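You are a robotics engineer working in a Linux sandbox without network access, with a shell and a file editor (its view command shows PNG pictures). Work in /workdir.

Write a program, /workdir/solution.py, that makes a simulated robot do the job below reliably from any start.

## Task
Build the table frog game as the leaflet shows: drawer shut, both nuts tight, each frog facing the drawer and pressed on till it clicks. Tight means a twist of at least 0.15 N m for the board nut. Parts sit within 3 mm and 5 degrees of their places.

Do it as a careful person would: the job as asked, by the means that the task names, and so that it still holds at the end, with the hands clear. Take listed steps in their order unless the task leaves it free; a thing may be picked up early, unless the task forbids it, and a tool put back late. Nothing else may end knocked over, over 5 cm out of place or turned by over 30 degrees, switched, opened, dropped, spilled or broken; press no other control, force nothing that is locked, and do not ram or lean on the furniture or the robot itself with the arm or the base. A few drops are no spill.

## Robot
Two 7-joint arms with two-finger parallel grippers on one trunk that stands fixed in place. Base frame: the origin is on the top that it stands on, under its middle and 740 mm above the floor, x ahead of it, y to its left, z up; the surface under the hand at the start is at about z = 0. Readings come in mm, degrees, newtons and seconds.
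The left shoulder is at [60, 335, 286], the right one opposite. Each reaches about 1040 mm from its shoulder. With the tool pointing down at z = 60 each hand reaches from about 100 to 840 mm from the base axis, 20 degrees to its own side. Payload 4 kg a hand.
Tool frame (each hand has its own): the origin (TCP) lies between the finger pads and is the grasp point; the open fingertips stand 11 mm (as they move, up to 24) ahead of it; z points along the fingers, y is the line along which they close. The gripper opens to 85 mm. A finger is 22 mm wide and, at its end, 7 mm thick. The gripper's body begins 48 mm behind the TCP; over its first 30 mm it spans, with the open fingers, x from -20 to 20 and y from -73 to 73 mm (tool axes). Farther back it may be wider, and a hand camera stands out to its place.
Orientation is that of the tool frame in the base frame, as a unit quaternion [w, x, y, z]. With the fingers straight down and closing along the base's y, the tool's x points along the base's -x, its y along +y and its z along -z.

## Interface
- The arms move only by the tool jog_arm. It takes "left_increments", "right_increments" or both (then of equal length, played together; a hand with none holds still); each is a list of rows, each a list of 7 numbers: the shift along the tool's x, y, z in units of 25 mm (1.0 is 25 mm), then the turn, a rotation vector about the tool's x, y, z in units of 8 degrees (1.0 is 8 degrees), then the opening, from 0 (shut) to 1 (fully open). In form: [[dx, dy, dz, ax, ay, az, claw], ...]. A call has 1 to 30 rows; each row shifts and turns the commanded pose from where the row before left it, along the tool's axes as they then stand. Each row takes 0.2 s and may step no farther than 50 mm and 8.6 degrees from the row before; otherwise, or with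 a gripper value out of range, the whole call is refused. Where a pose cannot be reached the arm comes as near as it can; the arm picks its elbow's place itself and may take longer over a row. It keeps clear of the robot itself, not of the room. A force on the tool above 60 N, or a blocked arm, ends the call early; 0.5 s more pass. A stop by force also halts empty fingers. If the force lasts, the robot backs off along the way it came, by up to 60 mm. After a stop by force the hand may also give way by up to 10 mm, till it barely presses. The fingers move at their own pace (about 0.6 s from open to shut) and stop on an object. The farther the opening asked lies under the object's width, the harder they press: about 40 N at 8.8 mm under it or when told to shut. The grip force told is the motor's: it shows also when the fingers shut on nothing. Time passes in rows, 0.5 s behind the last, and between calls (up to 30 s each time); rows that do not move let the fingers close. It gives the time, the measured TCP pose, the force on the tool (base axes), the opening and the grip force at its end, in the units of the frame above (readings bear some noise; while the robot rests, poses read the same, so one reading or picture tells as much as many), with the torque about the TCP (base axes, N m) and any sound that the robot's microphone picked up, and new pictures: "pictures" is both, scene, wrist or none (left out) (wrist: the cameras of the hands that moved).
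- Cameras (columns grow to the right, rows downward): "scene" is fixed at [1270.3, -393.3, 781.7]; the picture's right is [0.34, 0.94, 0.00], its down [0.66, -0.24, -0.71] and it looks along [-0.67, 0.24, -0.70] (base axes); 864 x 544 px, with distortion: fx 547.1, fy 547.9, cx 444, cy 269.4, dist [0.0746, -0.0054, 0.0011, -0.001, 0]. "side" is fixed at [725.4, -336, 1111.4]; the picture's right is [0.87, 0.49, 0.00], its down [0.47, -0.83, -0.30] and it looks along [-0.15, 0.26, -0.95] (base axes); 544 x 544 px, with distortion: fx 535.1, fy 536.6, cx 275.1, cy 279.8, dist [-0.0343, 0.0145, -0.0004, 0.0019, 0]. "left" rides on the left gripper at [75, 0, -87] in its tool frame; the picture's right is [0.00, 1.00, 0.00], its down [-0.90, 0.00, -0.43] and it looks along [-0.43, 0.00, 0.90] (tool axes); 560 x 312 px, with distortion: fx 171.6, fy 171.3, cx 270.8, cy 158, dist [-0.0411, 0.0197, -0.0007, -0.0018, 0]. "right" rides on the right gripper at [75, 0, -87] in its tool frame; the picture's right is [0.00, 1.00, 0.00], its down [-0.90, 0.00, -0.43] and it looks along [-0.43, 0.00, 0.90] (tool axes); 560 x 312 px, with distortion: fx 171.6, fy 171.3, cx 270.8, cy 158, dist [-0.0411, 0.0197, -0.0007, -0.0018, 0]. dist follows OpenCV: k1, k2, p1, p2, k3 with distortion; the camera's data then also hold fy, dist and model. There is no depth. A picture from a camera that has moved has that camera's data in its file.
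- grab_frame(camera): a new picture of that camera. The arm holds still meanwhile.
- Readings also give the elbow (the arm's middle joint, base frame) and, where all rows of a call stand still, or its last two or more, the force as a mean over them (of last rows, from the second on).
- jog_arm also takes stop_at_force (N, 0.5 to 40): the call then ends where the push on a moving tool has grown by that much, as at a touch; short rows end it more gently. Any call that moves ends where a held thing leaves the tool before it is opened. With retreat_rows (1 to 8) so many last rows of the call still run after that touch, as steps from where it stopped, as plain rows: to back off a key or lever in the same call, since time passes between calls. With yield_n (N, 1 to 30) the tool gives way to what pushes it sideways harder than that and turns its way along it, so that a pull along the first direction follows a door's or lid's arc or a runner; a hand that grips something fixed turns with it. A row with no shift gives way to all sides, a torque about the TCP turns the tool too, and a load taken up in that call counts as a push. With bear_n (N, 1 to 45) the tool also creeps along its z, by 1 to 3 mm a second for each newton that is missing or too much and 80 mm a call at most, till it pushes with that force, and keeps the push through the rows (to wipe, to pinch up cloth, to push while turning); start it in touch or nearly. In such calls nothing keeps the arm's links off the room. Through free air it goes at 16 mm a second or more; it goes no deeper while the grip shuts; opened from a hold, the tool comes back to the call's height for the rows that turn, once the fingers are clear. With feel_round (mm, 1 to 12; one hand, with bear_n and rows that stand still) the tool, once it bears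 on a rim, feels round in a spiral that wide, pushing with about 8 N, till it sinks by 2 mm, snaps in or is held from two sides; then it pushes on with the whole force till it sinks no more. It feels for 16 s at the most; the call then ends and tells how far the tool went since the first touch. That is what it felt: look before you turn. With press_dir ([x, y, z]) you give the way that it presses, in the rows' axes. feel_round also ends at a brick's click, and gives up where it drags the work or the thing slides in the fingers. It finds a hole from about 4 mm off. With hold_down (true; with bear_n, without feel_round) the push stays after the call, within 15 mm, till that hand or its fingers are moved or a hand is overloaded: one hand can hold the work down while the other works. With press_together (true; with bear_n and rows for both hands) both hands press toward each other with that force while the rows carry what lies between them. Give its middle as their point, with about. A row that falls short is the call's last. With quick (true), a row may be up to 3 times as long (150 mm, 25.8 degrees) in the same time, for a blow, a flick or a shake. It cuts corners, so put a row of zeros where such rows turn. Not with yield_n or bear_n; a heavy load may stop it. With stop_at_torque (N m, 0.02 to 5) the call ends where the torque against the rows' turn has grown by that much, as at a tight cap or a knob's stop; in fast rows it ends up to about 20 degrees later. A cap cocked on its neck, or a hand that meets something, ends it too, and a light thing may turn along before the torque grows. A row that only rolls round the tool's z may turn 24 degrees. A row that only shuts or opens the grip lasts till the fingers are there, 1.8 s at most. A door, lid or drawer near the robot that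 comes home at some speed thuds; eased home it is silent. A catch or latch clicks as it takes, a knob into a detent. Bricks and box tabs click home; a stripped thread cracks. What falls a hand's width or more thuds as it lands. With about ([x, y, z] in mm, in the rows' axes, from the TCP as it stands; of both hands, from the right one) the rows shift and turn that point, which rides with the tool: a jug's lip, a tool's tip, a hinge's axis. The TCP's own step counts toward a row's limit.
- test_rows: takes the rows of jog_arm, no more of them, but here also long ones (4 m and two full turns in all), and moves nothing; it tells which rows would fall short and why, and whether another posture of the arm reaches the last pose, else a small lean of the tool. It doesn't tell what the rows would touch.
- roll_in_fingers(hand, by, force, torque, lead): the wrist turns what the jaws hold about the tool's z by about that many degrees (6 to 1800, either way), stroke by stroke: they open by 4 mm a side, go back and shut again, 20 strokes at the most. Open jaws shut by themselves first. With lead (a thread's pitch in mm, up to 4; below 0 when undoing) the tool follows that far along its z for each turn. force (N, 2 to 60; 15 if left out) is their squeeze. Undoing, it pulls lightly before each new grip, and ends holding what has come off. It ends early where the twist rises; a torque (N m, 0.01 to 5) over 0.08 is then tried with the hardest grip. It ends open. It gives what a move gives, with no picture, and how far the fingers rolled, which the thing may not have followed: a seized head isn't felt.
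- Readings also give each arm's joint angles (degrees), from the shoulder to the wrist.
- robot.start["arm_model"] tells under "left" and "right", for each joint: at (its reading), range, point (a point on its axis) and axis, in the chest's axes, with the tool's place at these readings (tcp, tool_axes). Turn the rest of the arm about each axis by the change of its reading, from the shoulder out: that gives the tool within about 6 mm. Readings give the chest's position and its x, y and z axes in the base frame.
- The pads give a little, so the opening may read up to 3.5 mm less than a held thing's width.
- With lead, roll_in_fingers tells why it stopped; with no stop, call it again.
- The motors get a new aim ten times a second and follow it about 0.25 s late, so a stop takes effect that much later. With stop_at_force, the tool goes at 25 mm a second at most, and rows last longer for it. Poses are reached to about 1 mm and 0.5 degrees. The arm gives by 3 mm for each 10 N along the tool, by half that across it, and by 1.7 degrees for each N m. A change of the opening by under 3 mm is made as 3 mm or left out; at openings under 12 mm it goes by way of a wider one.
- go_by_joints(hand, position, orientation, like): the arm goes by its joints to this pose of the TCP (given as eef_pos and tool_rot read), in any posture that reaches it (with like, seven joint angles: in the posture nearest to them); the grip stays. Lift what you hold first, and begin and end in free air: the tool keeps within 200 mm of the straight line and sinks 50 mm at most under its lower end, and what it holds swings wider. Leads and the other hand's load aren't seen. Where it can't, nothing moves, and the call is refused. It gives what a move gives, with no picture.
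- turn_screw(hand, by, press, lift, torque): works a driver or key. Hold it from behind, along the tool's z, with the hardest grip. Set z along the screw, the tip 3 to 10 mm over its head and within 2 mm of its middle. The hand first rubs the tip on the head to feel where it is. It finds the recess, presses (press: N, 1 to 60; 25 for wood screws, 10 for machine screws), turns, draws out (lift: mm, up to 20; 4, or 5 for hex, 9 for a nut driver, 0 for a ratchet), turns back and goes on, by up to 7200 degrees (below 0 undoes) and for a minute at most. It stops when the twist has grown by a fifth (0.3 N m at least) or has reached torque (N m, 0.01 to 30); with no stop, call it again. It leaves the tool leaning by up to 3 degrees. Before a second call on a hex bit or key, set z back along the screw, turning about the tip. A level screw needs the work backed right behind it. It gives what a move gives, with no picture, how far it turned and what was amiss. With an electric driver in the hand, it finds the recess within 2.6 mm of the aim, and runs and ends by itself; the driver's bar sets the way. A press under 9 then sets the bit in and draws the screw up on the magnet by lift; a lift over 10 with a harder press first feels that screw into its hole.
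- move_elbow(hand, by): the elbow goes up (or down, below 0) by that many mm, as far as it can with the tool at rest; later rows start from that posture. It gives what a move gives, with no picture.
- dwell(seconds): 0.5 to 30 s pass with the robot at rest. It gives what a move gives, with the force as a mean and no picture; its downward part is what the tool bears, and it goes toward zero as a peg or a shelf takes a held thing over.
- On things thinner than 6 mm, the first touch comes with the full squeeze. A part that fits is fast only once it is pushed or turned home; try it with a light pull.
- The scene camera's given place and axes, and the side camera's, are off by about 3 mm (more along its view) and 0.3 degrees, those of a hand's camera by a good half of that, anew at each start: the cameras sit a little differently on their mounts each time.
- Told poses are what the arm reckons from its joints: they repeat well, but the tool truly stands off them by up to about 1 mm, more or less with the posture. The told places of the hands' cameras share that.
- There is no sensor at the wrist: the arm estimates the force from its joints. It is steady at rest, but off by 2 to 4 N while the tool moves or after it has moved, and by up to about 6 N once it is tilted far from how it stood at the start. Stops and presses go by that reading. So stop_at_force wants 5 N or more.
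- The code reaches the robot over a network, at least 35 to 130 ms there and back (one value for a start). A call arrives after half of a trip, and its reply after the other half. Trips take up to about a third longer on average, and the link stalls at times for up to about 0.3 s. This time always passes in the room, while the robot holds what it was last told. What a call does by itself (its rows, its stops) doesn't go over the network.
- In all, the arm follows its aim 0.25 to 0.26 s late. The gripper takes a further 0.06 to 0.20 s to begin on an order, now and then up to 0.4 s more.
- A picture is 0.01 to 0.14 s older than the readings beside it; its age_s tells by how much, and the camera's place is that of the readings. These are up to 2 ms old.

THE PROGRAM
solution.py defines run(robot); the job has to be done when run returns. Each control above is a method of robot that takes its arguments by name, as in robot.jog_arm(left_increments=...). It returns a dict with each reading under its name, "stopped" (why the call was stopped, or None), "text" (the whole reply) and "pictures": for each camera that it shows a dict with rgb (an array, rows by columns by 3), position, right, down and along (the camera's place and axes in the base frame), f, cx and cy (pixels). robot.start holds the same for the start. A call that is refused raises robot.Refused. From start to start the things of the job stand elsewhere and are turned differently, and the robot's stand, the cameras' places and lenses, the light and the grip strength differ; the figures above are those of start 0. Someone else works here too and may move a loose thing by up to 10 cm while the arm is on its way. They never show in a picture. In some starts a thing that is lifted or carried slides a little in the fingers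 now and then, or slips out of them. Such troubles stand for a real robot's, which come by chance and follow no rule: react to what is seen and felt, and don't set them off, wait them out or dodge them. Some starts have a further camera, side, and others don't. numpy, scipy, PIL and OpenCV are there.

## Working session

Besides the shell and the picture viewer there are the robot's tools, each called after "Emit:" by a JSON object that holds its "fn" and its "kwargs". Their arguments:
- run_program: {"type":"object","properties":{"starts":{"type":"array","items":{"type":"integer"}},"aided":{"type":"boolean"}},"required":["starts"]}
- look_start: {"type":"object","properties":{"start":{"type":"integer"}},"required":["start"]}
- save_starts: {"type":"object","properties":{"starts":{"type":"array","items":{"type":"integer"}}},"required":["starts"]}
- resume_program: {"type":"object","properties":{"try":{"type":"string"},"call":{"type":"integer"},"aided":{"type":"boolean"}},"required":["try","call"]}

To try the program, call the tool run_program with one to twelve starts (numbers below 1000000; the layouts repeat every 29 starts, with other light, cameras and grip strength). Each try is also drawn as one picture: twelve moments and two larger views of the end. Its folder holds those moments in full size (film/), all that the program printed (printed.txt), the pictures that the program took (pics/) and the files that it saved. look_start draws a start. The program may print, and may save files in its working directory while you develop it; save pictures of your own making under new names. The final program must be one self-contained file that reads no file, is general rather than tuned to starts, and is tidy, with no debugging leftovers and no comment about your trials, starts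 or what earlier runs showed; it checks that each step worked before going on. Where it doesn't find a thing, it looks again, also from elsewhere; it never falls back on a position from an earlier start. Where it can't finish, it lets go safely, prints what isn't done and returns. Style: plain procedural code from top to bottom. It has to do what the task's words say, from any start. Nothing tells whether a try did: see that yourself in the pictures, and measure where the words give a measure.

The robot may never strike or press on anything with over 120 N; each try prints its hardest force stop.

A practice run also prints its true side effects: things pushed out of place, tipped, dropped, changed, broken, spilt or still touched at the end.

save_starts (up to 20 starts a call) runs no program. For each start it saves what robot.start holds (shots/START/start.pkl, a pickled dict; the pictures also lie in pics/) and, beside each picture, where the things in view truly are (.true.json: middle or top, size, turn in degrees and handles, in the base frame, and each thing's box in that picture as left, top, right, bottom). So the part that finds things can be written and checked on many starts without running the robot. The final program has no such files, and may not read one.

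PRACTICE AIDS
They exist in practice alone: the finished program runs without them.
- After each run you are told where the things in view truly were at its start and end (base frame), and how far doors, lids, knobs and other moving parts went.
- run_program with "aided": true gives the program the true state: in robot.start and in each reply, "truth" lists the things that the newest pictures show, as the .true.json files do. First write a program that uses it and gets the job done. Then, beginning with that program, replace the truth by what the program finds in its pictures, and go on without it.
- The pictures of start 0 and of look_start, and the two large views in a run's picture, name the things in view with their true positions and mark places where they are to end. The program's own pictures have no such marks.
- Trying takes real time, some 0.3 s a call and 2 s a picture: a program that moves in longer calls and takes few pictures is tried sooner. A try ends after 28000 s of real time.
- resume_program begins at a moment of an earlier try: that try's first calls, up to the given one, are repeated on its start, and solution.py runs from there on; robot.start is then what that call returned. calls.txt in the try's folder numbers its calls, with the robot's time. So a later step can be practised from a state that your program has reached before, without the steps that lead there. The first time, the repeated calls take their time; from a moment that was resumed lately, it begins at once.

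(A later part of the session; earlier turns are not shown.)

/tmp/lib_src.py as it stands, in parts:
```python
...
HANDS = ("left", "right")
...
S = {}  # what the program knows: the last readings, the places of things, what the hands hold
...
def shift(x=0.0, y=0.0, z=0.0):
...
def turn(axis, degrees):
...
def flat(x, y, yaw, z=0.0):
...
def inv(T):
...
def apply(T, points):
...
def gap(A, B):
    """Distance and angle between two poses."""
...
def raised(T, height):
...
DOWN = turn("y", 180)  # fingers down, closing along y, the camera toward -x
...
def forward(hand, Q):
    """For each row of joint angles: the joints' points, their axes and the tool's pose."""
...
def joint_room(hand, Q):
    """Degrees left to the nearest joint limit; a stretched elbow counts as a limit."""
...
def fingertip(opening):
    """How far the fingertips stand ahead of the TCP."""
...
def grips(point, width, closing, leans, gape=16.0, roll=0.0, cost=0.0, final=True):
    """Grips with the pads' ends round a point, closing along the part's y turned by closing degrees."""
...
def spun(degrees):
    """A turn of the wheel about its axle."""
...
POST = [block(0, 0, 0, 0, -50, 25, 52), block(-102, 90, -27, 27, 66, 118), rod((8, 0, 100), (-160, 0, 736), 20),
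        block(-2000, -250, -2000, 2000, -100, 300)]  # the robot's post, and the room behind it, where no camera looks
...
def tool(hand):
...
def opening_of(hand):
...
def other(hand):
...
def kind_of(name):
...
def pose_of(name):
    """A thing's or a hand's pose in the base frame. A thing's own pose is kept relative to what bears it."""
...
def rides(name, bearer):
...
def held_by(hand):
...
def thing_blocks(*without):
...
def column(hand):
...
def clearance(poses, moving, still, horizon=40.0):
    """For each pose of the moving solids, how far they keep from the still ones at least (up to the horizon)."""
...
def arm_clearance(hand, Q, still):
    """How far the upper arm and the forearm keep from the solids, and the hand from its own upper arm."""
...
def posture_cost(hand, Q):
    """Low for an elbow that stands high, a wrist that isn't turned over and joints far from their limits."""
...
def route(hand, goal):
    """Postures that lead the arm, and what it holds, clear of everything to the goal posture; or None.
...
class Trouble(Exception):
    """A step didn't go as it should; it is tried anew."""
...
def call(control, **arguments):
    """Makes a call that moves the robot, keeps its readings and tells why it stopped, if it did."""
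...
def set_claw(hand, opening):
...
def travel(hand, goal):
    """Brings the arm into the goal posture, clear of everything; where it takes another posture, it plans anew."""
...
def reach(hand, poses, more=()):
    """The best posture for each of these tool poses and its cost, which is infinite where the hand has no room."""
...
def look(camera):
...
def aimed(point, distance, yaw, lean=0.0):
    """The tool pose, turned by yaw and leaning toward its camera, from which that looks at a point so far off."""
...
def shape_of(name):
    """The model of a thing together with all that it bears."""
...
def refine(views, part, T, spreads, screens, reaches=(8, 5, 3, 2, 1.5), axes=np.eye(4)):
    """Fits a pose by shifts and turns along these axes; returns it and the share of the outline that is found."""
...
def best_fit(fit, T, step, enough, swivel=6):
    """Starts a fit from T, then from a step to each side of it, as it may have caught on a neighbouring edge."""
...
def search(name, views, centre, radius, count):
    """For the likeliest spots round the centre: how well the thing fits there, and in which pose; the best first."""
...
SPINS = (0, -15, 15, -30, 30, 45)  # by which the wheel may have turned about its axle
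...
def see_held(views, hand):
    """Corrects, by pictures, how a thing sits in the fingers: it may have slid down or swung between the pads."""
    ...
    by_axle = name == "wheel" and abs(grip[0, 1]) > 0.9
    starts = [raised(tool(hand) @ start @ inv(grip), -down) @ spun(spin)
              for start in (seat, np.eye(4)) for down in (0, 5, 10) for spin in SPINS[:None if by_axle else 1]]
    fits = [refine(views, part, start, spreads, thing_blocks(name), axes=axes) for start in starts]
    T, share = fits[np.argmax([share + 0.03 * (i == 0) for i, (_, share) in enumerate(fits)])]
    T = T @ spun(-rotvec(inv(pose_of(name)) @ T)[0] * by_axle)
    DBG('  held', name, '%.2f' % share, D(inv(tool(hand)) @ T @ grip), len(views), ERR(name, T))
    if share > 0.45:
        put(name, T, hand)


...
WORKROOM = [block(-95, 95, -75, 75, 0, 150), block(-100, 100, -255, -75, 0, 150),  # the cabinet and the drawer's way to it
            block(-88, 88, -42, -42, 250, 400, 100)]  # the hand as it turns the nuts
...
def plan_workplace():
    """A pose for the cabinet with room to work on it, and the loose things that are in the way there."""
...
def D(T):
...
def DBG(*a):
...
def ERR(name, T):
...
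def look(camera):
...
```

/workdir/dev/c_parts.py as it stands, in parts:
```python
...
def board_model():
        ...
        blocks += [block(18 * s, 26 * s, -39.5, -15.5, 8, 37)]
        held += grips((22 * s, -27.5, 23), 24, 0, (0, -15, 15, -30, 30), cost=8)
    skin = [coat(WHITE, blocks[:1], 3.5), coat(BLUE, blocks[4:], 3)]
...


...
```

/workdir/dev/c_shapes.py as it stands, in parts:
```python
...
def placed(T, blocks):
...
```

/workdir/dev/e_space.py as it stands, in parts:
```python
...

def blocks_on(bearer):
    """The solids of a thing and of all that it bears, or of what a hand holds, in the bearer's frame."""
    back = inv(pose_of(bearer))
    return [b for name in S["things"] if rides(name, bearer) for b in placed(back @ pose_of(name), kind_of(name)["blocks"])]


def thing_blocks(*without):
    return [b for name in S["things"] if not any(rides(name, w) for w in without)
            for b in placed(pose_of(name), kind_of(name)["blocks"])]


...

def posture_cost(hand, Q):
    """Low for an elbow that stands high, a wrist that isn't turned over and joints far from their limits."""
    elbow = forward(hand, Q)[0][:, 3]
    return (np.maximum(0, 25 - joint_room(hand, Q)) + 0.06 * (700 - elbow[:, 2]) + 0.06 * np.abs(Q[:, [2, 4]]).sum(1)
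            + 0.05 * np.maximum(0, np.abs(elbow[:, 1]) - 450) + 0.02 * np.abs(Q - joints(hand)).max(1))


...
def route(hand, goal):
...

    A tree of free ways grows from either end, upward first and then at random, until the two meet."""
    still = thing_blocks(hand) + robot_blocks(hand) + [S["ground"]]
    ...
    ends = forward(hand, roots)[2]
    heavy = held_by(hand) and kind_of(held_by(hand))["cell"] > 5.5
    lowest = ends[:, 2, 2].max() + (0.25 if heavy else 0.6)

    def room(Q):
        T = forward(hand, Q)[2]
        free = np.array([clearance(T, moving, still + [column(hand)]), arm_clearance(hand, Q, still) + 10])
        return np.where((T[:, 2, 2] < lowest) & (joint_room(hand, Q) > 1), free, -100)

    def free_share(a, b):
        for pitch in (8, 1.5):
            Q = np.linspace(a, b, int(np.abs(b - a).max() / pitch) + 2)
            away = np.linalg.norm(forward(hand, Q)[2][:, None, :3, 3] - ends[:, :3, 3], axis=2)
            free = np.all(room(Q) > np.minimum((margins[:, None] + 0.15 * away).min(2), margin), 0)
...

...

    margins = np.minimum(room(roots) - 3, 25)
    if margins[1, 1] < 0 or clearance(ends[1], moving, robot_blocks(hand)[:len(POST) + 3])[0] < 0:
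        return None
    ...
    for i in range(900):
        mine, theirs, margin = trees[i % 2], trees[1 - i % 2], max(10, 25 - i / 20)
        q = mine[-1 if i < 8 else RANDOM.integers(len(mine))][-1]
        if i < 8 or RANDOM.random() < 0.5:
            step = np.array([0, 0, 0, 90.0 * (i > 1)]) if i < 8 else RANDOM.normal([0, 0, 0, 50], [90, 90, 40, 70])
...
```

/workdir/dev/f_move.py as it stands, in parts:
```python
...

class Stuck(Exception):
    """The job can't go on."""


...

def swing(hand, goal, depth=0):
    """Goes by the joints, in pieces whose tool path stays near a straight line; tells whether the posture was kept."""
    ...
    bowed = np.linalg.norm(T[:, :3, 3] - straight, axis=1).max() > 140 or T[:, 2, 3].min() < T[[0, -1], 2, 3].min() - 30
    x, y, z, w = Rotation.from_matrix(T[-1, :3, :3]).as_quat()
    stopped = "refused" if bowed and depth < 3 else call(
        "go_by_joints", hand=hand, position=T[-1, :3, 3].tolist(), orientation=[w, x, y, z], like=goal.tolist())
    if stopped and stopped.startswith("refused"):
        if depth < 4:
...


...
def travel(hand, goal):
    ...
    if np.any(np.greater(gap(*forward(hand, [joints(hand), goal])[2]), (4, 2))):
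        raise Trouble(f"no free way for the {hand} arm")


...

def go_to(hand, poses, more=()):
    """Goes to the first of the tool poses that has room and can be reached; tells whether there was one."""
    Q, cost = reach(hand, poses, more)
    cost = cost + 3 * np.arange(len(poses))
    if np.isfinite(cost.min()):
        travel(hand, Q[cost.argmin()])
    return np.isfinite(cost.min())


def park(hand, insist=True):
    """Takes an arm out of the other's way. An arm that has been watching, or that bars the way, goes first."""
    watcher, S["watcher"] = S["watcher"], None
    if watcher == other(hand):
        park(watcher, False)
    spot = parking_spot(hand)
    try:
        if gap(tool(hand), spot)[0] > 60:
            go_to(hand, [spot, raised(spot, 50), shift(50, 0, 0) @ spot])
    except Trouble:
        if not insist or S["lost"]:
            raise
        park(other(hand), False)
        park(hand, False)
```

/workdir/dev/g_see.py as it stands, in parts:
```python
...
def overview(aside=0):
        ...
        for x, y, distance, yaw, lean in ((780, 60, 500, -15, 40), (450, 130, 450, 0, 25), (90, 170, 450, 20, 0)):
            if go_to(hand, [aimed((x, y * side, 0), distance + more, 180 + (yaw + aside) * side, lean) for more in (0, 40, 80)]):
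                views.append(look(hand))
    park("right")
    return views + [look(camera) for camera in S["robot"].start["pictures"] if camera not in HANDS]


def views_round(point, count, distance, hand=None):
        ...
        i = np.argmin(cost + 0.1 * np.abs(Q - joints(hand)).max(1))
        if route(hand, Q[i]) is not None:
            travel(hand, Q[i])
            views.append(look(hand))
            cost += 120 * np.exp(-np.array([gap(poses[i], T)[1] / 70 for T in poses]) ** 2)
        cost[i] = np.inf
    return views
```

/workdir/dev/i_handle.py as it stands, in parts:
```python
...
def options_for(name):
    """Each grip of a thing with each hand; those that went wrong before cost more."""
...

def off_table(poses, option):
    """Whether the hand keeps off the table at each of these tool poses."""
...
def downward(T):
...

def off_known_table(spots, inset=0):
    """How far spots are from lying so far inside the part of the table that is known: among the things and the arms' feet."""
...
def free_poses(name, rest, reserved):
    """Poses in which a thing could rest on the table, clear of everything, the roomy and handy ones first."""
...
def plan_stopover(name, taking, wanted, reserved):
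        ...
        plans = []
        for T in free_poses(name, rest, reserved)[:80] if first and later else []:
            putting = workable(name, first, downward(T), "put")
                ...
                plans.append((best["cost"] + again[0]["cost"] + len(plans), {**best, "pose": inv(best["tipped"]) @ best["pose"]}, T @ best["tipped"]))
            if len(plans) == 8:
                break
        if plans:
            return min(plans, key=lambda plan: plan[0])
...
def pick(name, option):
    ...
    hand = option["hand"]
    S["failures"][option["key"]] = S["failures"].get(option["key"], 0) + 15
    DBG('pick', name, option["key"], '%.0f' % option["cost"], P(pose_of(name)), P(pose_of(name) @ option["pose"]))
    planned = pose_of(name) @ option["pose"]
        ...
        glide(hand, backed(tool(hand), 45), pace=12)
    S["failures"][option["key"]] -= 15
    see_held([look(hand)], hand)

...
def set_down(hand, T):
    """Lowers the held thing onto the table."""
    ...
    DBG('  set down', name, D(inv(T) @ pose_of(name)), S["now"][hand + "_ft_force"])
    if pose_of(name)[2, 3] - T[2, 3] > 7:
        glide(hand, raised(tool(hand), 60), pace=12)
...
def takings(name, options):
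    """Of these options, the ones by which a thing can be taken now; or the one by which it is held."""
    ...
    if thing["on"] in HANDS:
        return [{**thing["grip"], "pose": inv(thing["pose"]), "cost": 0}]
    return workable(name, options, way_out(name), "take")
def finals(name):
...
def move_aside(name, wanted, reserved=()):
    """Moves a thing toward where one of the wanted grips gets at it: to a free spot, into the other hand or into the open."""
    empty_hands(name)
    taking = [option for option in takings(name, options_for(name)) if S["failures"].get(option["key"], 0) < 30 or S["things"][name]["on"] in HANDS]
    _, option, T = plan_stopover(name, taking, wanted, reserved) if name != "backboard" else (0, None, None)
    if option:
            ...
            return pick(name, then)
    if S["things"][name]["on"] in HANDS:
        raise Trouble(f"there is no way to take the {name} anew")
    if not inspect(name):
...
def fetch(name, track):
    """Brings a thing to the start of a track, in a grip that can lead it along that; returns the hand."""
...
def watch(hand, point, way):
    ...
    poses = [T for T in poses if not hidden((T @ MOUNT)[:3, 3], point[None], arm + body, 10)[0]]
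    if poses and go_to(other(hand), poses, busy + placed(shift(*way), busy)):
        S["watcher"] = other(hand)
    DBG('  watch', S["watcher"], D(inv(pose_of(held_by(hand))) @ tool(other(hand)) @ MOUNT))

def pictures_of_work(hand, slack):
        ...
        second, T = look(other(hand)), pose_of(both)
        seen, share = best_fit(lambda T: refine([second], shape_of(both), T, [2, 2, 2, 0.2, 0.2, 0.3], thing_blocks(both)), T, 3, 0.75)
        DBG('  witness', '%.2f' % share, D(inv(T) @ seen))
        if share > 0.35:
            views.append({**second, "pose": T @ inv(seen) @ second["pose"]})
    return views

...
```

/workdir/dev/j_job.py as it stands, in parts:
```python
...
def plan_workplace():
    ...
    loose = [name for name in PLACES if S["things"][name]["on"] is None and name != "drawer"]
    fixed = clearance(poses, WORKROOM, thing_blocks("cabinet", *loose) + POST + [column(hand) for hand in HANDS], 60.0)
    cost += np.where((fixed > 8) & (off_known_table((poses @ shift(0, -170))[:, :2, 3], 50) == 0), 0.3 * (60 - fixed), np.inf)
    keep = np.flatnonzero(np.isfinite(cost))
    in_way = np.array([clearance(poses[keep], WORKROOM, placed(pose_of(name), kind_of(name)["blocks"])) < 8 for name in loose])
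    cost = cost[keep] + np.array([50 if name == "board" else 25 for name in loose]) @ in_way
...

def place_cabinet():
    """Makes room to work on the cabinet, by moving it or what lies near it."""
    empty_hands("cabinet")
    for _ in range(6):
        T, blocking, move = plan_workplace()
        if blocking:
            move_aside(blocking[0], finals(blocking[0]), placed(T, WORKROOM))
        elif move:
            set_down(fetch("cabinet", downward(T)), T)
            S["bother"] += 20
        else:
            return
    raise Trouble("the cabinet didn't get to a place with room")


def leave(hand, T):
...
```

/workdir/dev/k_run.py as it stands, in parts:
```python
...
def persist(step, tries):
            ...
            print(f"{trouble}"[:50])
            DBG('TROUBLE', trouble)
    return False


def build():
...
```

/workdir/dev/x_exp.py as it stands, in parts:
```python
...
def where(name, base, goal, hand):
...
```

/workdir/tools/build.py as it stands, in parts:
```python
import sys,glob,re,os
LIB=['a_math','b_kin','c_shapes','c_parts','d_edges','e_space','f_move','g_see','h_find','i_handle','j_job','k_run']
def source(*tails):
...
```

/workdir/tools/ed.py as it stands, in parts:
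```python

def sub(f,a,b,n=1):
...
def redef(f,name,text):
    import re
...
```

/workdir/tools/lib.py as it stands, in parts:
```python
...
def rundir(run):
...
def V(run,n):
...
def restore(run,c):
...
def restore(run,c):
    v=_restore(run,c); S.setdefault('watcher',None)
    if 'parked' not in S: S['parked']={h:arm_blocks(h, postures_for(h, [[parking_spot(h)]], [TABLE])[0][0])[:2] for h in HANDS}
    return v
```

```bash
cd /workdir && mkdir -p bak && cp -r dev bak/dev_029 && cat > /tmp/e1.py <<'E'
exec(open('/workdir/tools/ed.py').read())
# 1
sub('c_parts','held += grips((22 * s, -27.5, 23), 24, 0, (0, -15, 15, -30, 30), cost=8)','held += grips((22 * s, -27.5, 23), 24, 0, (0, -15, 15, -30, 30), cost=20, final=False)')
# 2
redef('e_space','parking_spot','''
def parking_spot(hand, x=300, y=450, z=430):
    side = 1 if hand == "left" else -1
    return flat(x, y * side, 180 + 30 * side, z) @ DOWN
''')
redef('f_move','park','''
def park(hand, insist=True):
    """Takes an arm out of the other's way; a load stays over the table. An arm that has been watching goes first."""
    watcher, S["watcher"] = S["watcher"], None
    if watcher == other(hand):
        park(watcher, False)
    places = [(x, 290, z) for z in (240, 330, 430) for x in (300, 400)] if held_by(hand) else [(), (300, 450, 480), (350,)]
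    spots = [parking_spot(hand, *place) for place in places]
    try:
        if min(gap(tool(hand), spot)[0] for spot in spots) > 30:
            go_to(hand, spots)
    except NoWay:
        if not insist:
            raise
        with suppress(NoWay):
            park(other(hand), False)
        if tool(hand)[2, 3] > 400 and not held_by(hand):
            move_joints(hand, spots[0])
        park(hand, False)
''')
sub('f_move','''class Stuck(Exception):''','''class NoWay(Trouble):
    """An arm doesn't get to where it is to go."""


class Stuck(Exception):''')
sub('f_move','raise Trouble(f"no free way for the {hand} arm")','raise NoWay(f"no free way for the {hand} arm")')
sub('f_move','''def swing(hand, goal, depth=0):''','''def move_joints(hand, T, **posture):
    x, y, z, w = Rotation.from_matrix(T[:3, :3]).as_quat()
    return call("go_by_joints", hand=hand, position=T[:3, 3].tolist(), orientation=[w, x, y, z], **posture)


def swing(hand, goal, depth=0):''')
sub('f_move','''    x, y, z, w = Rotation.from_matrix(T[-1, :3, :3]).as_quat()
    stopped = "refused" if bowed and depth < 3 else call(
        "go_by_joints", hand=hand, position=T[-1, :3, 3].tolist(), orientation=[w, x, y, z], like=goal.tolist())
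''','''    stopped = "refused" if bowed and depth < 3 else move_joints(hand, T[-1], like=goal.tolist())
''')
redef('f_move','go_to','''
def go_to(hand, poses, more=()):
    """Goes to the first of the tool poses that has room and can be reached; tells whether there was one."""
    Q, cost = reach(hand, poses, more)
    choices = [i for i in np.argsort(cost + 3 * np.arange(len(poses)))[:2] if np.isfinite(cost[i])]
    for i in choices[:-1]:
        with suppress(NoWay):
            travel(hand, Q[i])
            return True
    if choices:
        travel(hand, Q[choices[-1]])
    return bool(choices)
''')
sub('g_see','''        if route(hand, Q[i]) is not None:
            travel(hand, Q[i])
            views.append(look(hand))
            cost += 120 * np.exp(-np.array([gap(poses[i], T)[1] / 70 for T in poses]) ** 2)
''','''        with suppress(NoWay):
            if route(hand, Q[i]) is not None:
                travel(hand, Q[i])
                views.append(look(hand))
                cost += 120 * np.exp(-np.array([gap(poses[i], T)[1] / 70 for T in poses]) ** 2)
''')
sub('g_see','''            if go_to(hand, [aimed((x, y * side, 0), distance + more, 180 + (yaw + aside) * side, lean) for more in (0, 40, 80)]):
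                views.append(look(hand))
''','''            poses = [aimed((x, y * side, 0), distance + more, 180 + (yaw + aside) * side, lean) for more in (0, 40, 80)]
            with suppress(NoWay):
                if go_to(hand, poses):
                    views.append(look(hand))
''')
# route
sub('e_space','''    heavy = held_by(hand) and kind_of(held_by(hand))["cell"] > 5.5
    lowest = ends[:, 2, 2].max() + (0.25 if heavy else 0.6)

    def room(Q):
        T = forward(hand, Q)[2]
        free = np.array([clearance(T, moving, still + [column(hand)]), arm_clearance(hand, Q, still) + 10])
        return np.where((T[:, 2, 2] < lowest) & (joint_room(hand, Q) > 1), free, -100)
''','''    heavy = held_by(hand) and kind_of(held_by(hand))["cell"] > 5.5

    def strays(T):
        """How far the tool tilts, and goes backward, upward and, with a load, away from the table."""
        outside = off_known_table(T[:, :2, 3]) if held_by(hand) else np.zeros(len(T))
        return np.column_stack([T[:, 2, 2], -T[:, 0, 3], T[:, 2, 3], outside])

    def room(Q):
        T = forward(hand, Q)[2]
        free = np.array([clearance(T, moving, still + [column(hand)]), arm_clearance(hand, Q, still) + 10])
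        return np.where(np.all(strays(T) < bounds, 1) & (joint_room(hand, Q) > 1), free, -100)
''')
sub('e_space','''    margins = np.minimum(room(roots) - 3, 25)
''','''    bounds = np.maximum(strays(ends).max(0) + [0.25 if heavy else 0.6, 40, 40, 40], [-1, -120, 600, 60])
    margins = np.minimum(room(roots) - 3, 25)
''')
sub('e_space','''        mine, theirs, margin = trees[i % 2], trees[1 - i % 2], max(10, 25 - i / 20)
''','''        mine, theirs, margin = trees[i % 2], trees[1 - i % 2], max(10, 25 - i / 20)
        bounds += np.array([0.0005, 0, 0, 0.5]) * (i > 150)
''')
sub('e_space','''    A tree of free ways grows from either end, upward first and then at random, until the two meet."""''','''    A tree of free ways grows from either end, upward first and then at random, until the two meet; the longer that
    takes, the less is asked of a way."""''')
sub('e_space','''    return (np.maximum(0, 25 - joint_room(hand, Q)) + 0.06 * (700 - elbow[:, 2]) + 0.06 * np.abs(Q[:, [2, 4]]).sum(1)''','''    return (np.maximum(0, 25 - joint_room(hand, Q)) + 0.06 * (700 - elbow[:, 2]) + 0.06 * np.abs(Q[:, [2, 4]]).sum(1)
            + 0.3 * np.maximum(0, -Q[:, 5])''')
# move off_known_table to e_space
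import re
s=open('/workdir/dev/i_handle.py').read(); m=re.search(r'^def off_known_table\(.*?(?=\n\n\n)',s,re.S|re.M); txt=m.group(0)
redef('i_handle','off_known_table','')
sub('e_space','def posture_cost(hand, Q):',txt+'\n\n\ndef posture_cost(hand, Q):')
# 3
sub('i_handle','''def off_table(poses, option):''','''def blame(option, cost):
    S["failures"][option["key"]] = S["failures"].get(option["key"], 0) + cost


def has_failed(option):
    return S["failures"].get(option["key"], 0) >= 30


def off_table(poses, option):''')
sub('i_handle','''    S["failures"][option["key"]] = S["failures"].get(option["key"], 0) + 15
''','''    blame(option, 15)
''')
sub('i_handle','''    S["failures"][option["key"]] -= 15
''','''    blame(option, -15)
''')
sub('i_handle','''        return [{**thing["grip"], "pose": inv(thing["pose"]), "cost": 0}]''','''        grip = thing["grip"]
        return [{**grip, "pose": inv(thing["pose"]), "cost": 0, "final": grip["final"] and not has_failed(grip)}]''')
sub('i_handle','''    taking = [option for option in takings(name, options_for(name)) if S["failures"].get(option["key"], 0) < 30 or S["things"][name]["on"] in HANDS]
''','''    held = S["things"][name]["on"] in HANDS
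    taking = [option for option in takings(name, options_for(name)) if held or not has_failed(option)]
''')
sub('i_handle','''    if S["things"][name]["on"] in HANDS:
        raise Trouble(f"there is no way to take the {name} anew")''','''    if held:
        raise Trouble(f"there is no way to take the {name} anew")''')
sub('k_run','''            DBG('TROUBLE', trouble)
''','''            DBG('TROUBLE', trouble)
            for name in filter(None, map(held_by, HANDS)):
                blame(S["things"][name]["grip"], 10)
''')
# 4
sub('i_handle','''    if poses and go_to(other(hand), poses, busy + placed(shift(*way), busy)):
        S["watcher"] = other(hand)
''','''    set_claw(other(hand), 85)
    with suppress(NoWay):
        if poses and go_to(other(hand), poses, busy + placed(shift(*way), busy)):
            S["watcher"] = other(hand)
''')
sub('i_handle','''        seen, share = best_fit(lambda T: refine([second], shape_of(both), T, [2, 2, 2, 0.2, 0.2, 0.3], thing_blocks(both)), T, 3, 0.75)
''','''        fit = lambda T: refine([second], shape_of(both), T, [2, 2, 2, 0.2, 0.2, 0.3], thing_blocks(both))
        seen, share = best_fit(fit, T, 3, 0.75, 0)
''')
sub('i_handle','''        if share > 0.35:
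            views.append({**second, "pose": T @ inv(seen) @ second["pose"]})
''','''        if share > 0.35 and np.all(np.less(gap(T, seen), (7, 2))):
            views.append({**second, "pose": T @ inv(seen) @ second["pose"]})
''')
# 5
sub('i_handle','''        for T in free_poses(name, rest, reserved)[:80] if first and later else []:''','''        for i, T in enumerate(free_poses(name, rest, reserved)[:300] if first and later else []):''')
sub('i_handle','''            if len(plans) == 8:
                break
        if plans:''','''            if len(plans) == 8 or (plans and i > 80):
                break
        if plans:''')
sub('j_job','''    fixed = clearance(poses, WORKROOM, thing_blocks("cabinet", *loose) + POST + [column(hand) for hand in HANDS], 60.0)
''','''    fixed = clearance(poses, WORKROOM, thing_blocks("cabinet", "drawer", *loose) + POST + [*map(column, HANDS)], 60.0)
    if not S["things"]["drawer"]["on"]:
        fixed[1:] = np.minimum(fixed, clearance(poses, WORKROOM[:1], solids_of("drawer"), 70.0) - 10)[1:]
''')
sub('j_job','''clearance(poses[keep], WORKROOM, placed(pose_of(name), kind_of(name)["blocks"])) < 8''','''clearance(poses[keep], WORKROOM, solids_of(name)) < 8''')
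sub('e_space','''def blocks_on(bearer):''','''def solids_of(name):
    return placed(pose_of(name), kind_of(name)["blocks"])


def blocks_on(bearer):''')
sub('e_space','''    back = inv(pose_of(bearer))
    return [b for name in S["things"] if rides(name, bearer) for b in placed(back @ pose_of(name), kind_of(name)["blocks"])]
''','''    return placed(inv(pose_of(bearer)), [b for name in S["things"] if rides(name, bearer) for b in solids_of(name)])
''')
sub('e_space','''    return [b for name in S["things"] if not any(rides(name, w) for w in without)
            for b in placed(pose_of(name), kind_of(name)["blocks"])]''','''    return [b for name in S["things"] if not any(rides(name, w) for w in without) for b in solids_of(name)]''')
redef('j_job','place_cabinet','''
def place_cabinet():
    """Makes room to work on the cabinet, by moving it or what lies near it."""
    for _ in range(7):
        T, blocking, move = plan_workplace()
        blocking = [name for name in map(held_by, HANDS) if name not in (None, "cabinet")] + blocking
        if blocking:
            move_aside(blocking[0], finals(blocking[0]), placed(T, WORKROOM))
        elif move or S["things"]["cabinet"]["on"]:
            set_down(fetch("cabinet", downward(T)), T)
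            S["bother"] += 20
        else:
            return
    raise Trouble("the cabinet didn't get to a place with room")
''')
E
python3 /tmp/e1.py && grep -n "def placed" -A3 dev/c_shapes.py
```

```text
17:def placed(T, blocks):
18-    return [(T @ frame, half, radius) for frame, half, radius in blocks]
19-
20-
```

```bash
cd /workdir && sed -n 115,146p runs/029_start41/log.txt | cut -c1-220; grep -h " held " runs/029_start*/log.txt runs/028_start*/log.txt | awk '{k=$4; i=5; if ($5 !~ /^0\.|^1\./) {k=$4" "$5; i=6; if ($6 !~ /^0\.|^1\./) {k=k" "$6; i=7}}; n[k]++; if ($i<0.62) l[k]++} END {for (k in n) print k, n[k], l[k]+0}'
```

```text
 697.9 c255 stopover board [270.0 40.0 0.0 | yaw 104.7 tilt 0.0]
 710.2 c256   off the way [ 73.7  -0.1  65.7  97.2   2.7  62.7 -69.2] [-26.04  -6.06   0.76  89.61   0.08  96.45  -3.19]
 723.5 c260   held board 0.74 [-0.03 0.15 0.18 | 0.05 0.18 0.19] 1 ERR -1.1 -0.0 -0.5 y-0.3 t0.1
 727.2 c262   set down board [-0.37 0.45 -0.77 | 0.06 -0.10 0.01] [-0.9, -1.6, 3.1]
 729.8 c265   locate board 0.85 [-0.59 -0.33 -0.41 | -0.01 -0.11 0.02]  1 ERR -0.9 0.0 -0.9 y-0.3 t0.1
 729.8 c265 fetch cabinet 20 18 ['27', '30', '33']
 729.8 c265 pick cabinet ('cabinet', 'right', 6) 27 [475.5 0.6 -1.9 | yaw 14.7 tilt 0.1] [463.4 62.6 72.7 | yaw 14.7 tilt 15.1]
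 742.2 c271   locate cabinet 0.78 [-0.80 -0.88 0.20 | 0.05 -0.13 0.08]  1 ERR -1.1 -1.5 -1.7 y-0.2 t0.1
 748.5 c275   grasp [0.38 -0.09 0.34 | -0.21 0.08 0.10] opening 24.0 of 24 46.2
 752.2 c278   held cabinet 0.69 [-0.75 0.68 -2.99 | 1.70 -0.17 -0.32] 1 ERR -1.7 -0.2 -0.7 y0.5 t0.7
 756.2 c280   held cabinet 0.72 [0.28 1.28 -1.22 | 0.96 0.19 -0.33] 1 ERR -0.2 -0.1 -1.6 y-0.1 t0.7
 758.2 c282     <jog_arm> {'stop_at_force': 7} stopped in row 4 (right hand): touch
 759.5 c282   set down cabinet [0.40 -1.77 17.67 | -0.90 -0.28 -0.01] [-0.8, -1.1, -7.8]
 762.1 c283 TROUBLE something is in the way under the cabinet
 762.1 c283 workplace [300.8 -48.4 0.0 | yaw 105.4 tilt 0.0] stay ['board'] ['57']
 762.1 c283 stopover cabinet [470.0 -20.0 0.0 | yaw 105.4 tilt 0.0]
 770.8 c285   held cabinet 0.27 [3.05 0.53 7.79 | 0.05 1.27 0.05] 1 ERR! -0.2 -1.7 -10.8 y0.2 t-10.8
 773.4 c287     <jog_arm> {'stop_at_force': 7} stopped in row 4 (right hand): touch
 774.8 c287   set down cabinet [0.79 0.11 14.46 | -0.24 -0.09 -0.01] [-1.3, 0.3, -12.3]
 776.5 c288 TROUBLE something is in the way under the cabinet
 776.5 c288 workplace [475.0 0.0 0.0 | yaw -75.0 tilt 0.0] move ['board'] ['121']
 776.5 c288 stopover cabinet [450.0 -20.0 0.0 | yaw 105.4 tilt 0.0]
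 784.5 c290   held cabinet 0.29 [2.80 -0.53 9.48 | -0.17 0.33 -0.43] 1 ERR! -0.5 -2.2 -11.6 y0.9 t-10.0
 786.4 c292     <jog_arm> {'stop_at_force': 7} stopped in row 4 (right hand): touch
 787.9 c292   set down cabinet [-0.17 0.03 13.15 | -0.18 0.38 -0.02] [-0.4, -0.9, -10.8]
 789.8 c293 TROUBLE something is in the way under the cabinet
 789.8 c293 workplace [475.0 0.0 0.0 | yaw -75.0 tilt 0.0] move ['board'] ['122']
 789.8 c293 stopover cabinet [490.0 0.0 0.0 | yaw -164.6 tilt 0.0]
 801.9 c295   held cabinet 0.25 [1.89 0.32 3.54 | 0.15 -0.02 -0.46] 1 ERR! -0.0 -0.4 -6.7 y0.6 t-9.4
 803.8 c297     <jog_arm> {'stop_at_force': 7} stopped in row 5 (right hand): touch
 805.3 c297   set down cabinet [-0.35 0.17 12.53 | -0.04 0.15 0.13] [-0.1, 0.2, -12.8]
 807.3 c298 TROUBLE something is in the way under the cabinet
{'hand': 'left'} stopped 2 2
{'hand': 'right'} stopped 1 1
{'bear_n': 9, 'press_dir': 8 0
nut 1 56 0
nut 2 64 1
cabinet 48 12
wheel 66 0
{'hand': 'left'} heard: 1 0
board 83 1
backboard 56 1
small frog 1 105 6
small frog 2 99 4
divider 1 72 0
{} stopped in 8 0
divider 2 63 1
drawer 250 1
{'hand': 'right'} heard: 3 0
big frog 82 3
```

```bash
cd /workdir && cat > /tmp/e2.py <<'E'
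exec(open('/workdir/tools/ed.py').read())
sub('i_handle','''    starts = [raised(tool(hand) @ start @ inv(grip), -down) @ spun(spin)
              for start in (seat, np.eye(4)) for down in (0, 5, 10) for spin in SPINS[:None if by_axle else 1]]
    fits = [refine(views, part, start, spreads, thing_blocks(name), axes=axes) for start in starts]
    T, share = fits[np.argmax([share + 0.03 * (i == 0) for i, (_, share) in enumerate(fits)])]
''','''    starts = [raised(tool(hand) @ start @ inv(grip), -down) @ spun(spin)
              for start in (seat, np.eye(4)) for down in (0, 5, 10) for spin in SPINS[:None if by_axle else 1]]
    swung = [axes @ shift(0, 0, down) @ turn("y", swing) @ inv(axes) @ starts[0]
             for swing in (-8, 8, -16, 16, -26, 26) for down in (-6, 4)]
    fit = lambda start: refine(views, part, start, spreads, thing_blocks(name), axes=axes)
    fits = [fit(start) for start in starts]
    fits += [fit(start) for start in swung if max(share for _, share in fits) < 0.62]
    T, share = fits[np.argmax([share + 0.03 * (i == 0) - 0.08 * (i >= len(starts)) for i, (_, share) in enumerate(fits)])]
''')
E
python3 /tmp/e2.py; cat > /tmp/c4.py <<'E'
exec(open('/workdir/tools/lib.py').read())
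import re
for st in range(32,44):
    run='29_%d'%st
    L=[l for l in open(rundir(run)+'/log.txt') if re.search(r' held (\D+|.+ \d) 0\.([0-5]\d|6[01]) ',l)]
    for l in L[:6]:
        c=int(l.split()[1][1:]); n=int(re.search(r'\] (\d)',l).group(1))
        v=restore(run,c); views=[v]
        if n==2: views=[V(run,'v%04d'%(c-1)),v]; continue
        hand=v['camera']
        if not held_by(hand): continue
        print(st,l.strip()[:150]); t=time.time()
        see_held(views,hand)
E
python3 /tmp/c4.py 2>&1 | cut -c1-170
```

```text
32 441.5 c152   held small frog 2 0.60 [-0.31 0.07 0.23 | 0.51 0.27 0.69] 1 ERR 0.6 -1.0 -0.7 y9.9 t-1.0
 441.5 c152   held small frog 2 0.60 [-0.31 0.07 0.23 | 0.51 0.27 0.69] 1 ERR 0.6 -1.0 -0.7 y9.9 t-1.0
37 1227.2 c375   held small frog 1 0.61 [-0.45 0.21 -1.72 | 0.05 0.14 0.40] 1 ERR -0.4 -0.8 0.5 y0.0 t0.3
1227.2 c375   held small frog 1 0.61 [-0.45 0.21 -1.72 | 0.05 0.14 0.40] 1 ERR -0.4 -0.8 0.5 y0.0 t0.3
41 770.8 c285   held cabinet 0.27 [3.05 0.53 7.79 | 0.05 1.27 0.05] 1 ERR! -0.2 -1.7 -10.8 y0.2 t-10.8
 770.8 c285   held cabinet 0.70 [-3.92 0.80 0.19 | 0.72 12.01 0.14] 1 ERR -0.8 -0.2 -2.4 y0.0 t-0.3
41 784.5 c290   held cabinet 0.29 [2.80 -0.53 9.48 | -0.17 0.33 -0.43] 1 ERR! -0.5 -2.2 -11.6 y0.9 t-10.0
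 784.5 c290   held cabinet 0.68 [-3.66 0.77 0.41 | 0.70 11.16 0.25] 1 ERR -0.3 -0.2 -2.0 y0.1 t0.1
41 801.9 c295   held cabinet 0.25 [1.89 0.32 3.54 | 0.15 -0.02 -0.46] 1 ERR! -0.0 -0.4 -6.7 y0.6 t-9.4
 801.9 c295   held cabinet 0.72 [-3.56 0.88 0.19 | 0.70 10.58 0.32] 1 ERR! -1.2 -0.5 -2.6 y-0.2 t0.4
41 815.0 c300   held cabinet 0.26 [3.13 0.10 7.16 | 0.41 -0.34 -0.34] 1 ERR! -0.1 0.1 -9.7 y0.3 t-9.5
 815.0 c300   held cabinet 0.71 [-3.34 0.78 -0.01 | 0.72 10.07 0.24] 1 ERR -1.4 0.2 -1.5 y-0.3 t0.0
41 821.1 c304   held cabinet 0.27 [1.73 0.23 3.63 | 0.07 0.40 -0.26] 1 ERR! -0.2 -0.4 -6.4 y0.1 t-8.8
 821.1 c304   held cabinet 0.72 [-3.31 0.79 0.01 | 0.84 9.83 0.24] 1 ERR -1.4 -0.6 -2.5 y-0.4 t-0.3
41 833.2 c308   held cabinet 0.27 [1.80 0.11 7.78 | 0.43 0.98 -0.52] 1 ERR! -0.1 0.3 -10.4 y0.3 t-7.9
 833.2 c308   held cabinet 0.74 [-3.08 0.79 -0.06 | 0.79 9.28 0.23] 1 ERR -1.6 0.3 -1.8 y-0.4 t0.2
42 385.4 c116   held drawer 0.46 [-1.37 -0.16 1.32 | 0.86 3.75 0.36] 1 ERR! 1.5 0.1 8.0 y-0.3 t-6.4
 385.4 c116   held drawer 0.46 [-1.37 -0.16 1.32 | 0.86 3.75 0.36] 1 ERR! 1.5 0.1 8.0 y-0.3 t-6.4
43 1061.7 c304   held small frog 1 0.48 [0.23 0.02 -2.46 | 0.03 -0.05 1.37] 1 ERR 1.6 2.5 -1.5 y2.2 t1.0
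1061.7 c304   held small frog 1 0.48 [0.23 0.02 -2.46 | 0.03 -0.05 1.37] 1 ERR 1.6 2.5 -1.5 y2.2 t1.0
43 1069.1 c307   held small frog 1 0.54 [0.65 -0.02 -2.96 | 0.02 -0.69 1.17] 1 ERR -1.5 -0.1 -0.7 y3.4 t0.9
1069.1 c307   held small frog 1 0.54 [0.65 -0.02 -2.96 | 0.02 -0.69 1.17] 1 ERR -1.5 -0.1 -0.7 y3.4 t0.9
```

```bash
cd /workdir && grep -n "c10[0-9] \|c11[0-9] \|c12[0-9] " runs/029_start42/log.txt | cut -c1-200; cat > /tmp/c5.py <<'E'
exec(open('/workdir/tools/lib.py').read())
v=restore('29_42',116); hand=v['camera']; name=held_by(hand); part=kind_of(name)
axes = tool(hand) @ shift(0, 0, fingertip(opening_of(hand)) - 8)
for ax in 'xy':
  for sw in (-16,-12,-8,-4,4,8,12,16):
    st=axes@turn(ax,sw)@inv(axes)@pose_of(name)
    p2={**part,"middle": apply(inv(pose_of(name)), axes[:3, 3])}
    T,sh=refine([v],p2,st,[1,.5,4,1.5,4,1.5],thing_blocks(name),axes=axes)
    print(ax,sw,'%.2f'%sh,D(inv(tool(hand))@T@S['things'][name]['grip']['pose']),ERR(name,T))
E
python3 /tmp/c5.py
```

```text
44: 364.5 c104   locate drawer 0.91 [0.88 0.20 -0.08 | -0.08 0.18 -0.14]  1 ERR 1.2 -0.9 -0.6 y-0.6 t0.2
45: 369.8 c108   grasp [-0.29 0.45 -1.02 | -0.09 -0.09 0.38] opening 13.1 of 12.7 43.9
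46: 372.8 c111   held drawer 0.84 [0.22 -0.05 0.96 | 0.12 -0.12 -0.21] 1 ERR 2.2 -0.7 -0.2 y0.3 t0.3
47: 385.4 c116   held drawer 0.46 [-1.37 -0.16 1.32 | 0.86 3.75 0.36] 1 ERR! 1.5 0.1 8.0 y-0.3 t-6.4
48: 387.4 c118     <jog_arm> {'stop_at_force': 7} stopped in row 6 (right hand): touch
49: 389.2 c118   set down drawer [0.63 -0.68 5.64 | -0.14 0.40 -0.02] [0.3, 1.7, 1.8]
50: 391.8 c121   locate drawer 0.92 [-2.61 -1.24 -1.20 | -0.09 0.14 0.74]  1 ERR 0.1 -0.9 -1.2 y0.3 t0.2
51: 391.8 c121 fetch drawer 16 14 ['53', '59', '76']
52: 391.8 c121 pick drawer ('drawer', 'right', 63) 53 [408.0 -281.9 -1.2 | yaw 0.3 tilt 0.2] [434.3 -325.4 39.7 | yaw 0.3 tilt 0.2]
53: 397.2 c124   locate drawer 0.94 [0.59 0.29 -0.67 | -0.01 -0.09 -0.21]  1 ERR 0.6 -0.6 -1.9 y0.1 t0.1
54: 402.3 c128   grasp [-0.17 0.52 -1.37 | 0.09 -0.06 -0.17] opening 28.9 of 28.7 43.6
x -16 0.21 [0.30 -4.42 2.50 | -16.09 0.32 -0.25] ERR! 14.2 -3.1 25.5 y9.9 t2.9
x -12 0.22 [0.57 -3.19 0.32 | -11.93 -0.50 -0.11] ERR! 12.2 -3.1 23.1 y7.3 t-0.4
x -8 0.23 [-0.18 -1.95 0.95 | -7.18 0.41 -0.36] ERR! 8.1 -2.6 17.4 y4.9 t-4.4
x -4 0.27 [-0.88 -0.63 1.12 | -2.38 1.53 0.07] ERR! 3.9 -1.4 12.3 y1.8 t-7.7
x 4 0.38 [-1.53 0.68 0.72 | 3.60 4.90 -0.75] ERR! 1.5 0.7 4.4 y-1.1 t-4.1
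x 8 0.30 [-1.07 1.69 -0.51 | 7.55 3.42 -1.20] ERR! -0.0 2.4 2.0 y-3.1 t-2.3
x 12 0.25 [-0.66 3.16 0.35 | 12.14 1.53 0.48] ERR! -5.3 5.1 -0.8 y-7.0 t-0.2
x 16 0.19 [0.48 4.16 -0.94 | 15.53 -1.45 0.44] ERR! -6.8 6.9 -1.2 y-8.5 t2.6
y -16 0.23 [4.32 0.20 0.19 | 0.91 -15.55 -0.36] ERR! 3.0 -0.6 17.4 y0.4 t5.8
y -12 0.25 [3.36 0.27 0.98 | 0.95 -12.70 -0.49] ERR! 2.3 -0.6 15.3 y0.5 t2.9
y -8 0.24 [2.59 0.21 1.44 | 0.55 -7.14 -0.22] ERR! 2.5 -0.7 12.3 y0.4 t-2.7
y -4 0.28 [1.38 0.11 1.56 | 0.45 -3.49 -0.06] ERR! 2.2 -0.6 10.8 y0.3 t-6.3
y 4 0.44 [-1.46 -0.10 1.46 | 0.63 3.73 0.23] ERR! 1.7 -0.1 8.1 y-0.1 t-6.4
y 8 0.46 [-1.00 -0.16 3.41 | -0.18 7.90 -0.10] ERR! 3.2 -0.7 4.5 y0.7 t-2.3
y 12 0.57 [-3.04 0.27 1.84 | 1.60 12.56 -0.05] ERR! 3.2 0.0 2.5 y-0.6 t2.5
y 16 0.44 [-3.12 0.43 -0.58 | 1.05 13.56 0.06] ERR! 5.2 -0.5 4.6 y-0.3 t3.4
```

```bash
cd /workdir && cat > /tmp/e3.py <<'E'
exec(open('/workdir/tools/ed.py').read())
sub('i_handle','''    if pose_of(name)[2, 3] - T[2, 3] > 7:''','''    if pose_of(name)[2, 3] - T[2, 3] > (20 if has_failed(S["things"][name]["grip"]) else 7):''')
E
python3 /tmp/e3.py; grep -n "raise \|plumb\|raised 90\|pinched\|best backboard\|locate backboard" runs/029_start33/log.txt | cut -c1-200 | head -60; grep -c "raise \[" runs/02[5-9]*/log.txt | grep -v ":0"
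```

```text
423:1790.0 c628   locate backboard 0.81 [0.15 -0.71 0.45 | -9.02 -0.34 -0.02]  1 ERR -0.1 1.5 -0.4 y-0.1 t0.1
428:1794.0 c631   locate backboard 0.91 [-0.24 0.50 0.08 | 0.20 0.13 0.09]  1 ERR -0.3 1.9 -0.5 y-0.0 t-0.1
434:1848.8 c656   best backboard [('1.29 0.83', '[452.5 207.5 5.0 | yaw -175.8 tilt 59.0]'), ('1.00 0.58', '[452.3 212.5 4.1 | yaw 4.2 tilt 89.9]'), ('0.89 0.47', '[461.0 92.4 3.6 | yaw -175.9 tilt 89
435:1867.3 c662   best backboard [('1.26 0.79', '[452.6 206.9 4.4 | yaw 4.6 tilt 59.8]'), ('0.83 0.42', '[452.2 214.7 3.8 | yaw 2.5 tilt 89.8]')] ERR -0.1 0.7 1.6 y-0.4 t0.8
437:1882.0 c666   locate backboard 0.74 [0.04 1.84 -0.74 | 0.79 -0.52 1.29]  2 ERR -0.7 1.8 2.1 y-0.3 t1.6
442:1917.2 c679   best backboard [('1.39 0.93', '[452.0 211.2 2.5 | yaw 4.4 tilt 62.6]'), ('0.61 0.20', '[471.5 91.8 3.1 | yaw -170.5 tilt 89.2]')] ERR -0.7 1.6 1.0 y-0.6 t-1.4
443:1935.1 c685   best backboard [('1.13 0.68', '[452.4 209.8 5.9 | yaw 4.5 tilt 64.8]'), ('0.61 0.20', '[455.8 92.4 3.9 | yaw -179.9 tilt 89.9]')] ERR -0.1 -1.0 2.1 y-0.5 t0.8
445:1949.8 c689   locate backboard 0.93 [-0.31 -1.48 -2.36 | -1.29 0.07 0.10]  2 ERR -0.5 1.1 1.0 y-0.4 t-0.4
449:1985.9 c702   best backboard [('1.46 1.00', '[450.9 221.2 4.8 | yaw 4.6 tilt 89.6]'), ('1.43 1.00', '[461.0 94.2 4.3 | yaw 4.6 tilt 89.6]')] ERR 0.0 -0.6 0.4 y-0.4 t0.4
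450:2005.0 c708   best backboard [('1.41 0.95', '[460.6 96.9 4.4 | yaw -175.5 tilt 89.7]'), ('1.39 0.96', '[460.5 97.6 4.6 | yaw -175.5 tilt 89.7]')] ERR! -0.4 2.7 0.7 y179.5 t-0.3
452:2021.3 c712   locate backboard 0.88 [0.36 0.00 -0.63 | 0.30 -0.21 -0.07]  2 ERR -0.5 2.0 0.4 y179.3 t-0.0
453:2021.3 c712 raise [365.7 153.3 0.0 | yaw 4.3 tilt 0.0] 180 right 50 50
459:2062.3 c730   pinched [-26.58 -0.42 -4.85 | -0.02 -0.51 0.06] [7.1, -3.2, 0.7]
465:2073.2 c736   raised 90 [-0.25 -0.32 6.91 | 0.02 -0.11 0.23] [1.6, -2.3, 1.2]
466:2073.2 c738   plumb 0.49 -40.5 [1.26 -6.81 0.80 | 0.05 -13.40 -0.69] ERR! -35.7 -7.8 -1.6 y-179.8 t-0.1
468:2114.9 c753   locate backboard 0.71 [88.99 56.23 129.20 | -127.53 -126.15 5.05]  2 ERR! -1.9 3.6 -0.0 y1.2 t-2.7
469:2114.9 c753   locate backboard 0.78 [-2.47 -3.35 2.78 | -2.72 1.58 -0.62]  2 ERR -0.9 1.0 0.4 y-0.4 t0.1
471:2141.1 c762   locate backboard 0.93 [0.15 0.21 0.38 | 0.07 -0.11 -0.01]  2 ERR -0.9 0.6 0.3 y-0.3 t-0.0
472:2141.1 c762 raise [210.4 139.2 0.0 | yaw 4.7 tilt 0.0] 180 right 50 50
477:2179.1 c776   pinched [-26.93 -1.38 -5.25 | 0.01 -0.74 0.21] [6.9, -1.5, 0.5]
483:2190.1 c782   raised 90 [-0.19 -0.34 9.63 | -0.24 0.22 0.02] [-0.2, -2.2, 0.9]
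484:2190.1 c784   plumb 0.36 -45.9 [0.90 -0.12 1.41 | -0.20 -15.27 -2.17] ERR! -120.1 -12.0 83.2 y179.9 t0.1
486:2236.1 c797   locate backboard 0.80 [86.54 100.73 -4.06 | 0.27 2.31 -91.88]  2 ERR 0.7 1.4 -1.9 y0.1 t1.3
487:2236.1 c797   locate backboard 0.76 [-0.51 -1.10 0.38 | 1.23 0.33 1.96]  2 ERR 0.9 0.9 0.5 y-0.2 t0.0
489:2263.4 c805   locate backboard 0.91 [1.12 0.15 0.50 | 0.09 0.03 -0.10]  2 ERR -0.2 0.4 0.5 y-0.3 t-0.1
494:2290.5 c816   locate backboard 0.94 [22.08 0.40 0.44 | 0.15 -21.03 -0.24]  2 ERR -0.5 1.2 0.2 y-0.2 t-0.1
495:2290.5 c816   locate backboard 0.95 [0.02 -0.21 0.04 | -0.07 0.08 0.29]  2 ERR -0.6 1.2 0.3 y-0.3 t-0.1
497:2298.3 c820   locate backboard 0.92 [0.04 0.11 -0.01 | -0.01 0.00 0.03]  2 ERR -0.6 1.2 0.2 y-0.3 t-0.1
502:2327.8 c832   locate backboard 0.83 [6.06 -0.58 -2.19 | -0.20 -4.58 0.04]  2 ERR -0.5 1.0 0.5 y0.3 t0.1
504:2336.6 c836   locate backboard 0.71 [0.24 0.23 0.24 | 0.01 0.04 0.08]  2 ERR -0.6 0.6 0.3 y0.2 t0.1
505:2336.6 c836 raise [163.2 91.0 0.0 | yaw -61.8 tilt 0.0] 128 right 0 50
514:2373.3 c852   pinched [-28.30 -0.02 -5.02 | 0.12 -0.24 0.11] [4.1, -6.4, 2.0]
520:2384.3 c858   raised 90 [0.63 0.12 3.04 | 0.07 -0.06 -0.42] [2.4, -5.3, 5.0]
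521:2384.3 c860   plumb 0.45 -16.2 [7.94 0.01 1.28 | 0.42 -7.25 -0.53] ERR! -7.0 9.5 0.3 y-8.3 t-0.7
523:2425.8 c874   locate backboard 0.91 [-1.93 11.70 4.60 | 89.88 7.03 6.52]  2 ERR 0.3 1.4 0.5 y-0.2 t0.1
524:2425.8 c874   locate backboard 0.91 [-0.11 -0.10 -0.00 | -0.06 0.04 0.19]  2 ERR 0.3 1.5 0.5 y-0.1 t0.0
526:2448.9 c881   locate backboard 0.94 [0.93 -0.28 -0.30 | 0.01 0.07 0.14]  2 ERR -0.3 0.6 0.2 y-0.1 t0.0
527:2448.9 c881 raise [163.2 93.5 0.0 | yaw 126.9 tilt 0.0] 128 left 50 0
532:2500.6 c899   pinched [-28.93 0.63 -5.14 | 0.02 -0.15 0.18] [-3.4, 6.1, -0.1]
538:2511.6 c905   raised 90 [3.76 -8.83 23.63 | -0.33 0.44 -0.16] [-3.1, 5.4, -2.1]
539:2511.6 c907   plumb 0.29 -22.7 [4.30 -0.77 -0.38 | 0.12 -10.58 -0.01] ERR! 40.3 -51.8 57.8 y-0.1 t-79.4
541:2547.6 c921   locate backboard 0.87 [-0.93 2.43 4.24 | 89.87 -0.92 -0.98]  2 ERR 1.0 2.1 0.4 y-0.3 t-0.1
542:2547.6 c921   locate backboard 0.87 [-0.02 0.10 0.03 | 0.11 0.02 0.02]  2 ERR 0.9 2.1 0.4 y-0.2 t-0.0
544:2570.5 c929   locate backboard 0.87 [1.48 0.11 -0.30 | 0.01 0.28 -0.15]  2 ERR -0.3 0.9 0.5 y0.0 t-0.0
545:2570.5 c929 raise [173.3 79.1 0.0 | yaw 126.0 tilt 0.0] 128 left 50 0
550:2619.4 c947   pinched [-17.62 -0.39 -7.59 | -0.25 -0.45 0.02] [-1.8, 3.0, 3.1]
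556:2630.6 c953   raised 90 [0.45 -8.90 23.37 | 0.17 0.29 0.14] [0.5, 1.7, 0.2]
557:2630.6 c955   plumb 0.32 -12.1 [-1.95 0.17 0.42 | 0.22 -5.45 0.69] ERR! 36.3 -50.2 59.8 y0.7 t-84.5
559:2664.0 c969   locate backboard 0.85 [-2.04 8.89 4.34 | 89.90 0.02 0.11]  2 ERR 0.6 1.9 0.5 y0.1 t-0.1
560:2664.0 c969   locate backboard 0.84 [0.02 0.08 0.02 | 0.09 -0.01 -0.04]  2 ERR 0.6 1.9 0.4 y0.1 t-0.0
562:2685.2 c976   locate backboard 0.95 [1.18 -0.31 -0.01 | 0.02 0.17 0.02]  2 ERR -0.5 1.1 0.1 y0.3 t0.0
563:2685.2 c976 raise [181.3 69.5 0.0 | yaw 126.3 tilt 0.0] 128 left 50 0
573:2764.9 c1001   pinched [-28.16 0.26 -5.41 | -0.51 -0.41 0.00] [-2.8, 5.9, 0.2]
579:2775.8 c1007   raised 90 [4.07 -8.05 21.60 | 0.07 0.56 -0.48] [-2.7, 6.9, -3.0]
580:2775.8 c1009   plumb 0.33 14.5 [-11.08 -1.14 0.13 | -0.02 6.47 -0.52] ERR! 38.9 -50.4 60.2 y-0.2 t-83.5
runs/026_start12/log.txt:1
runs/027_start18/log.txt:5
runs/029_start33/log.txt:6
```

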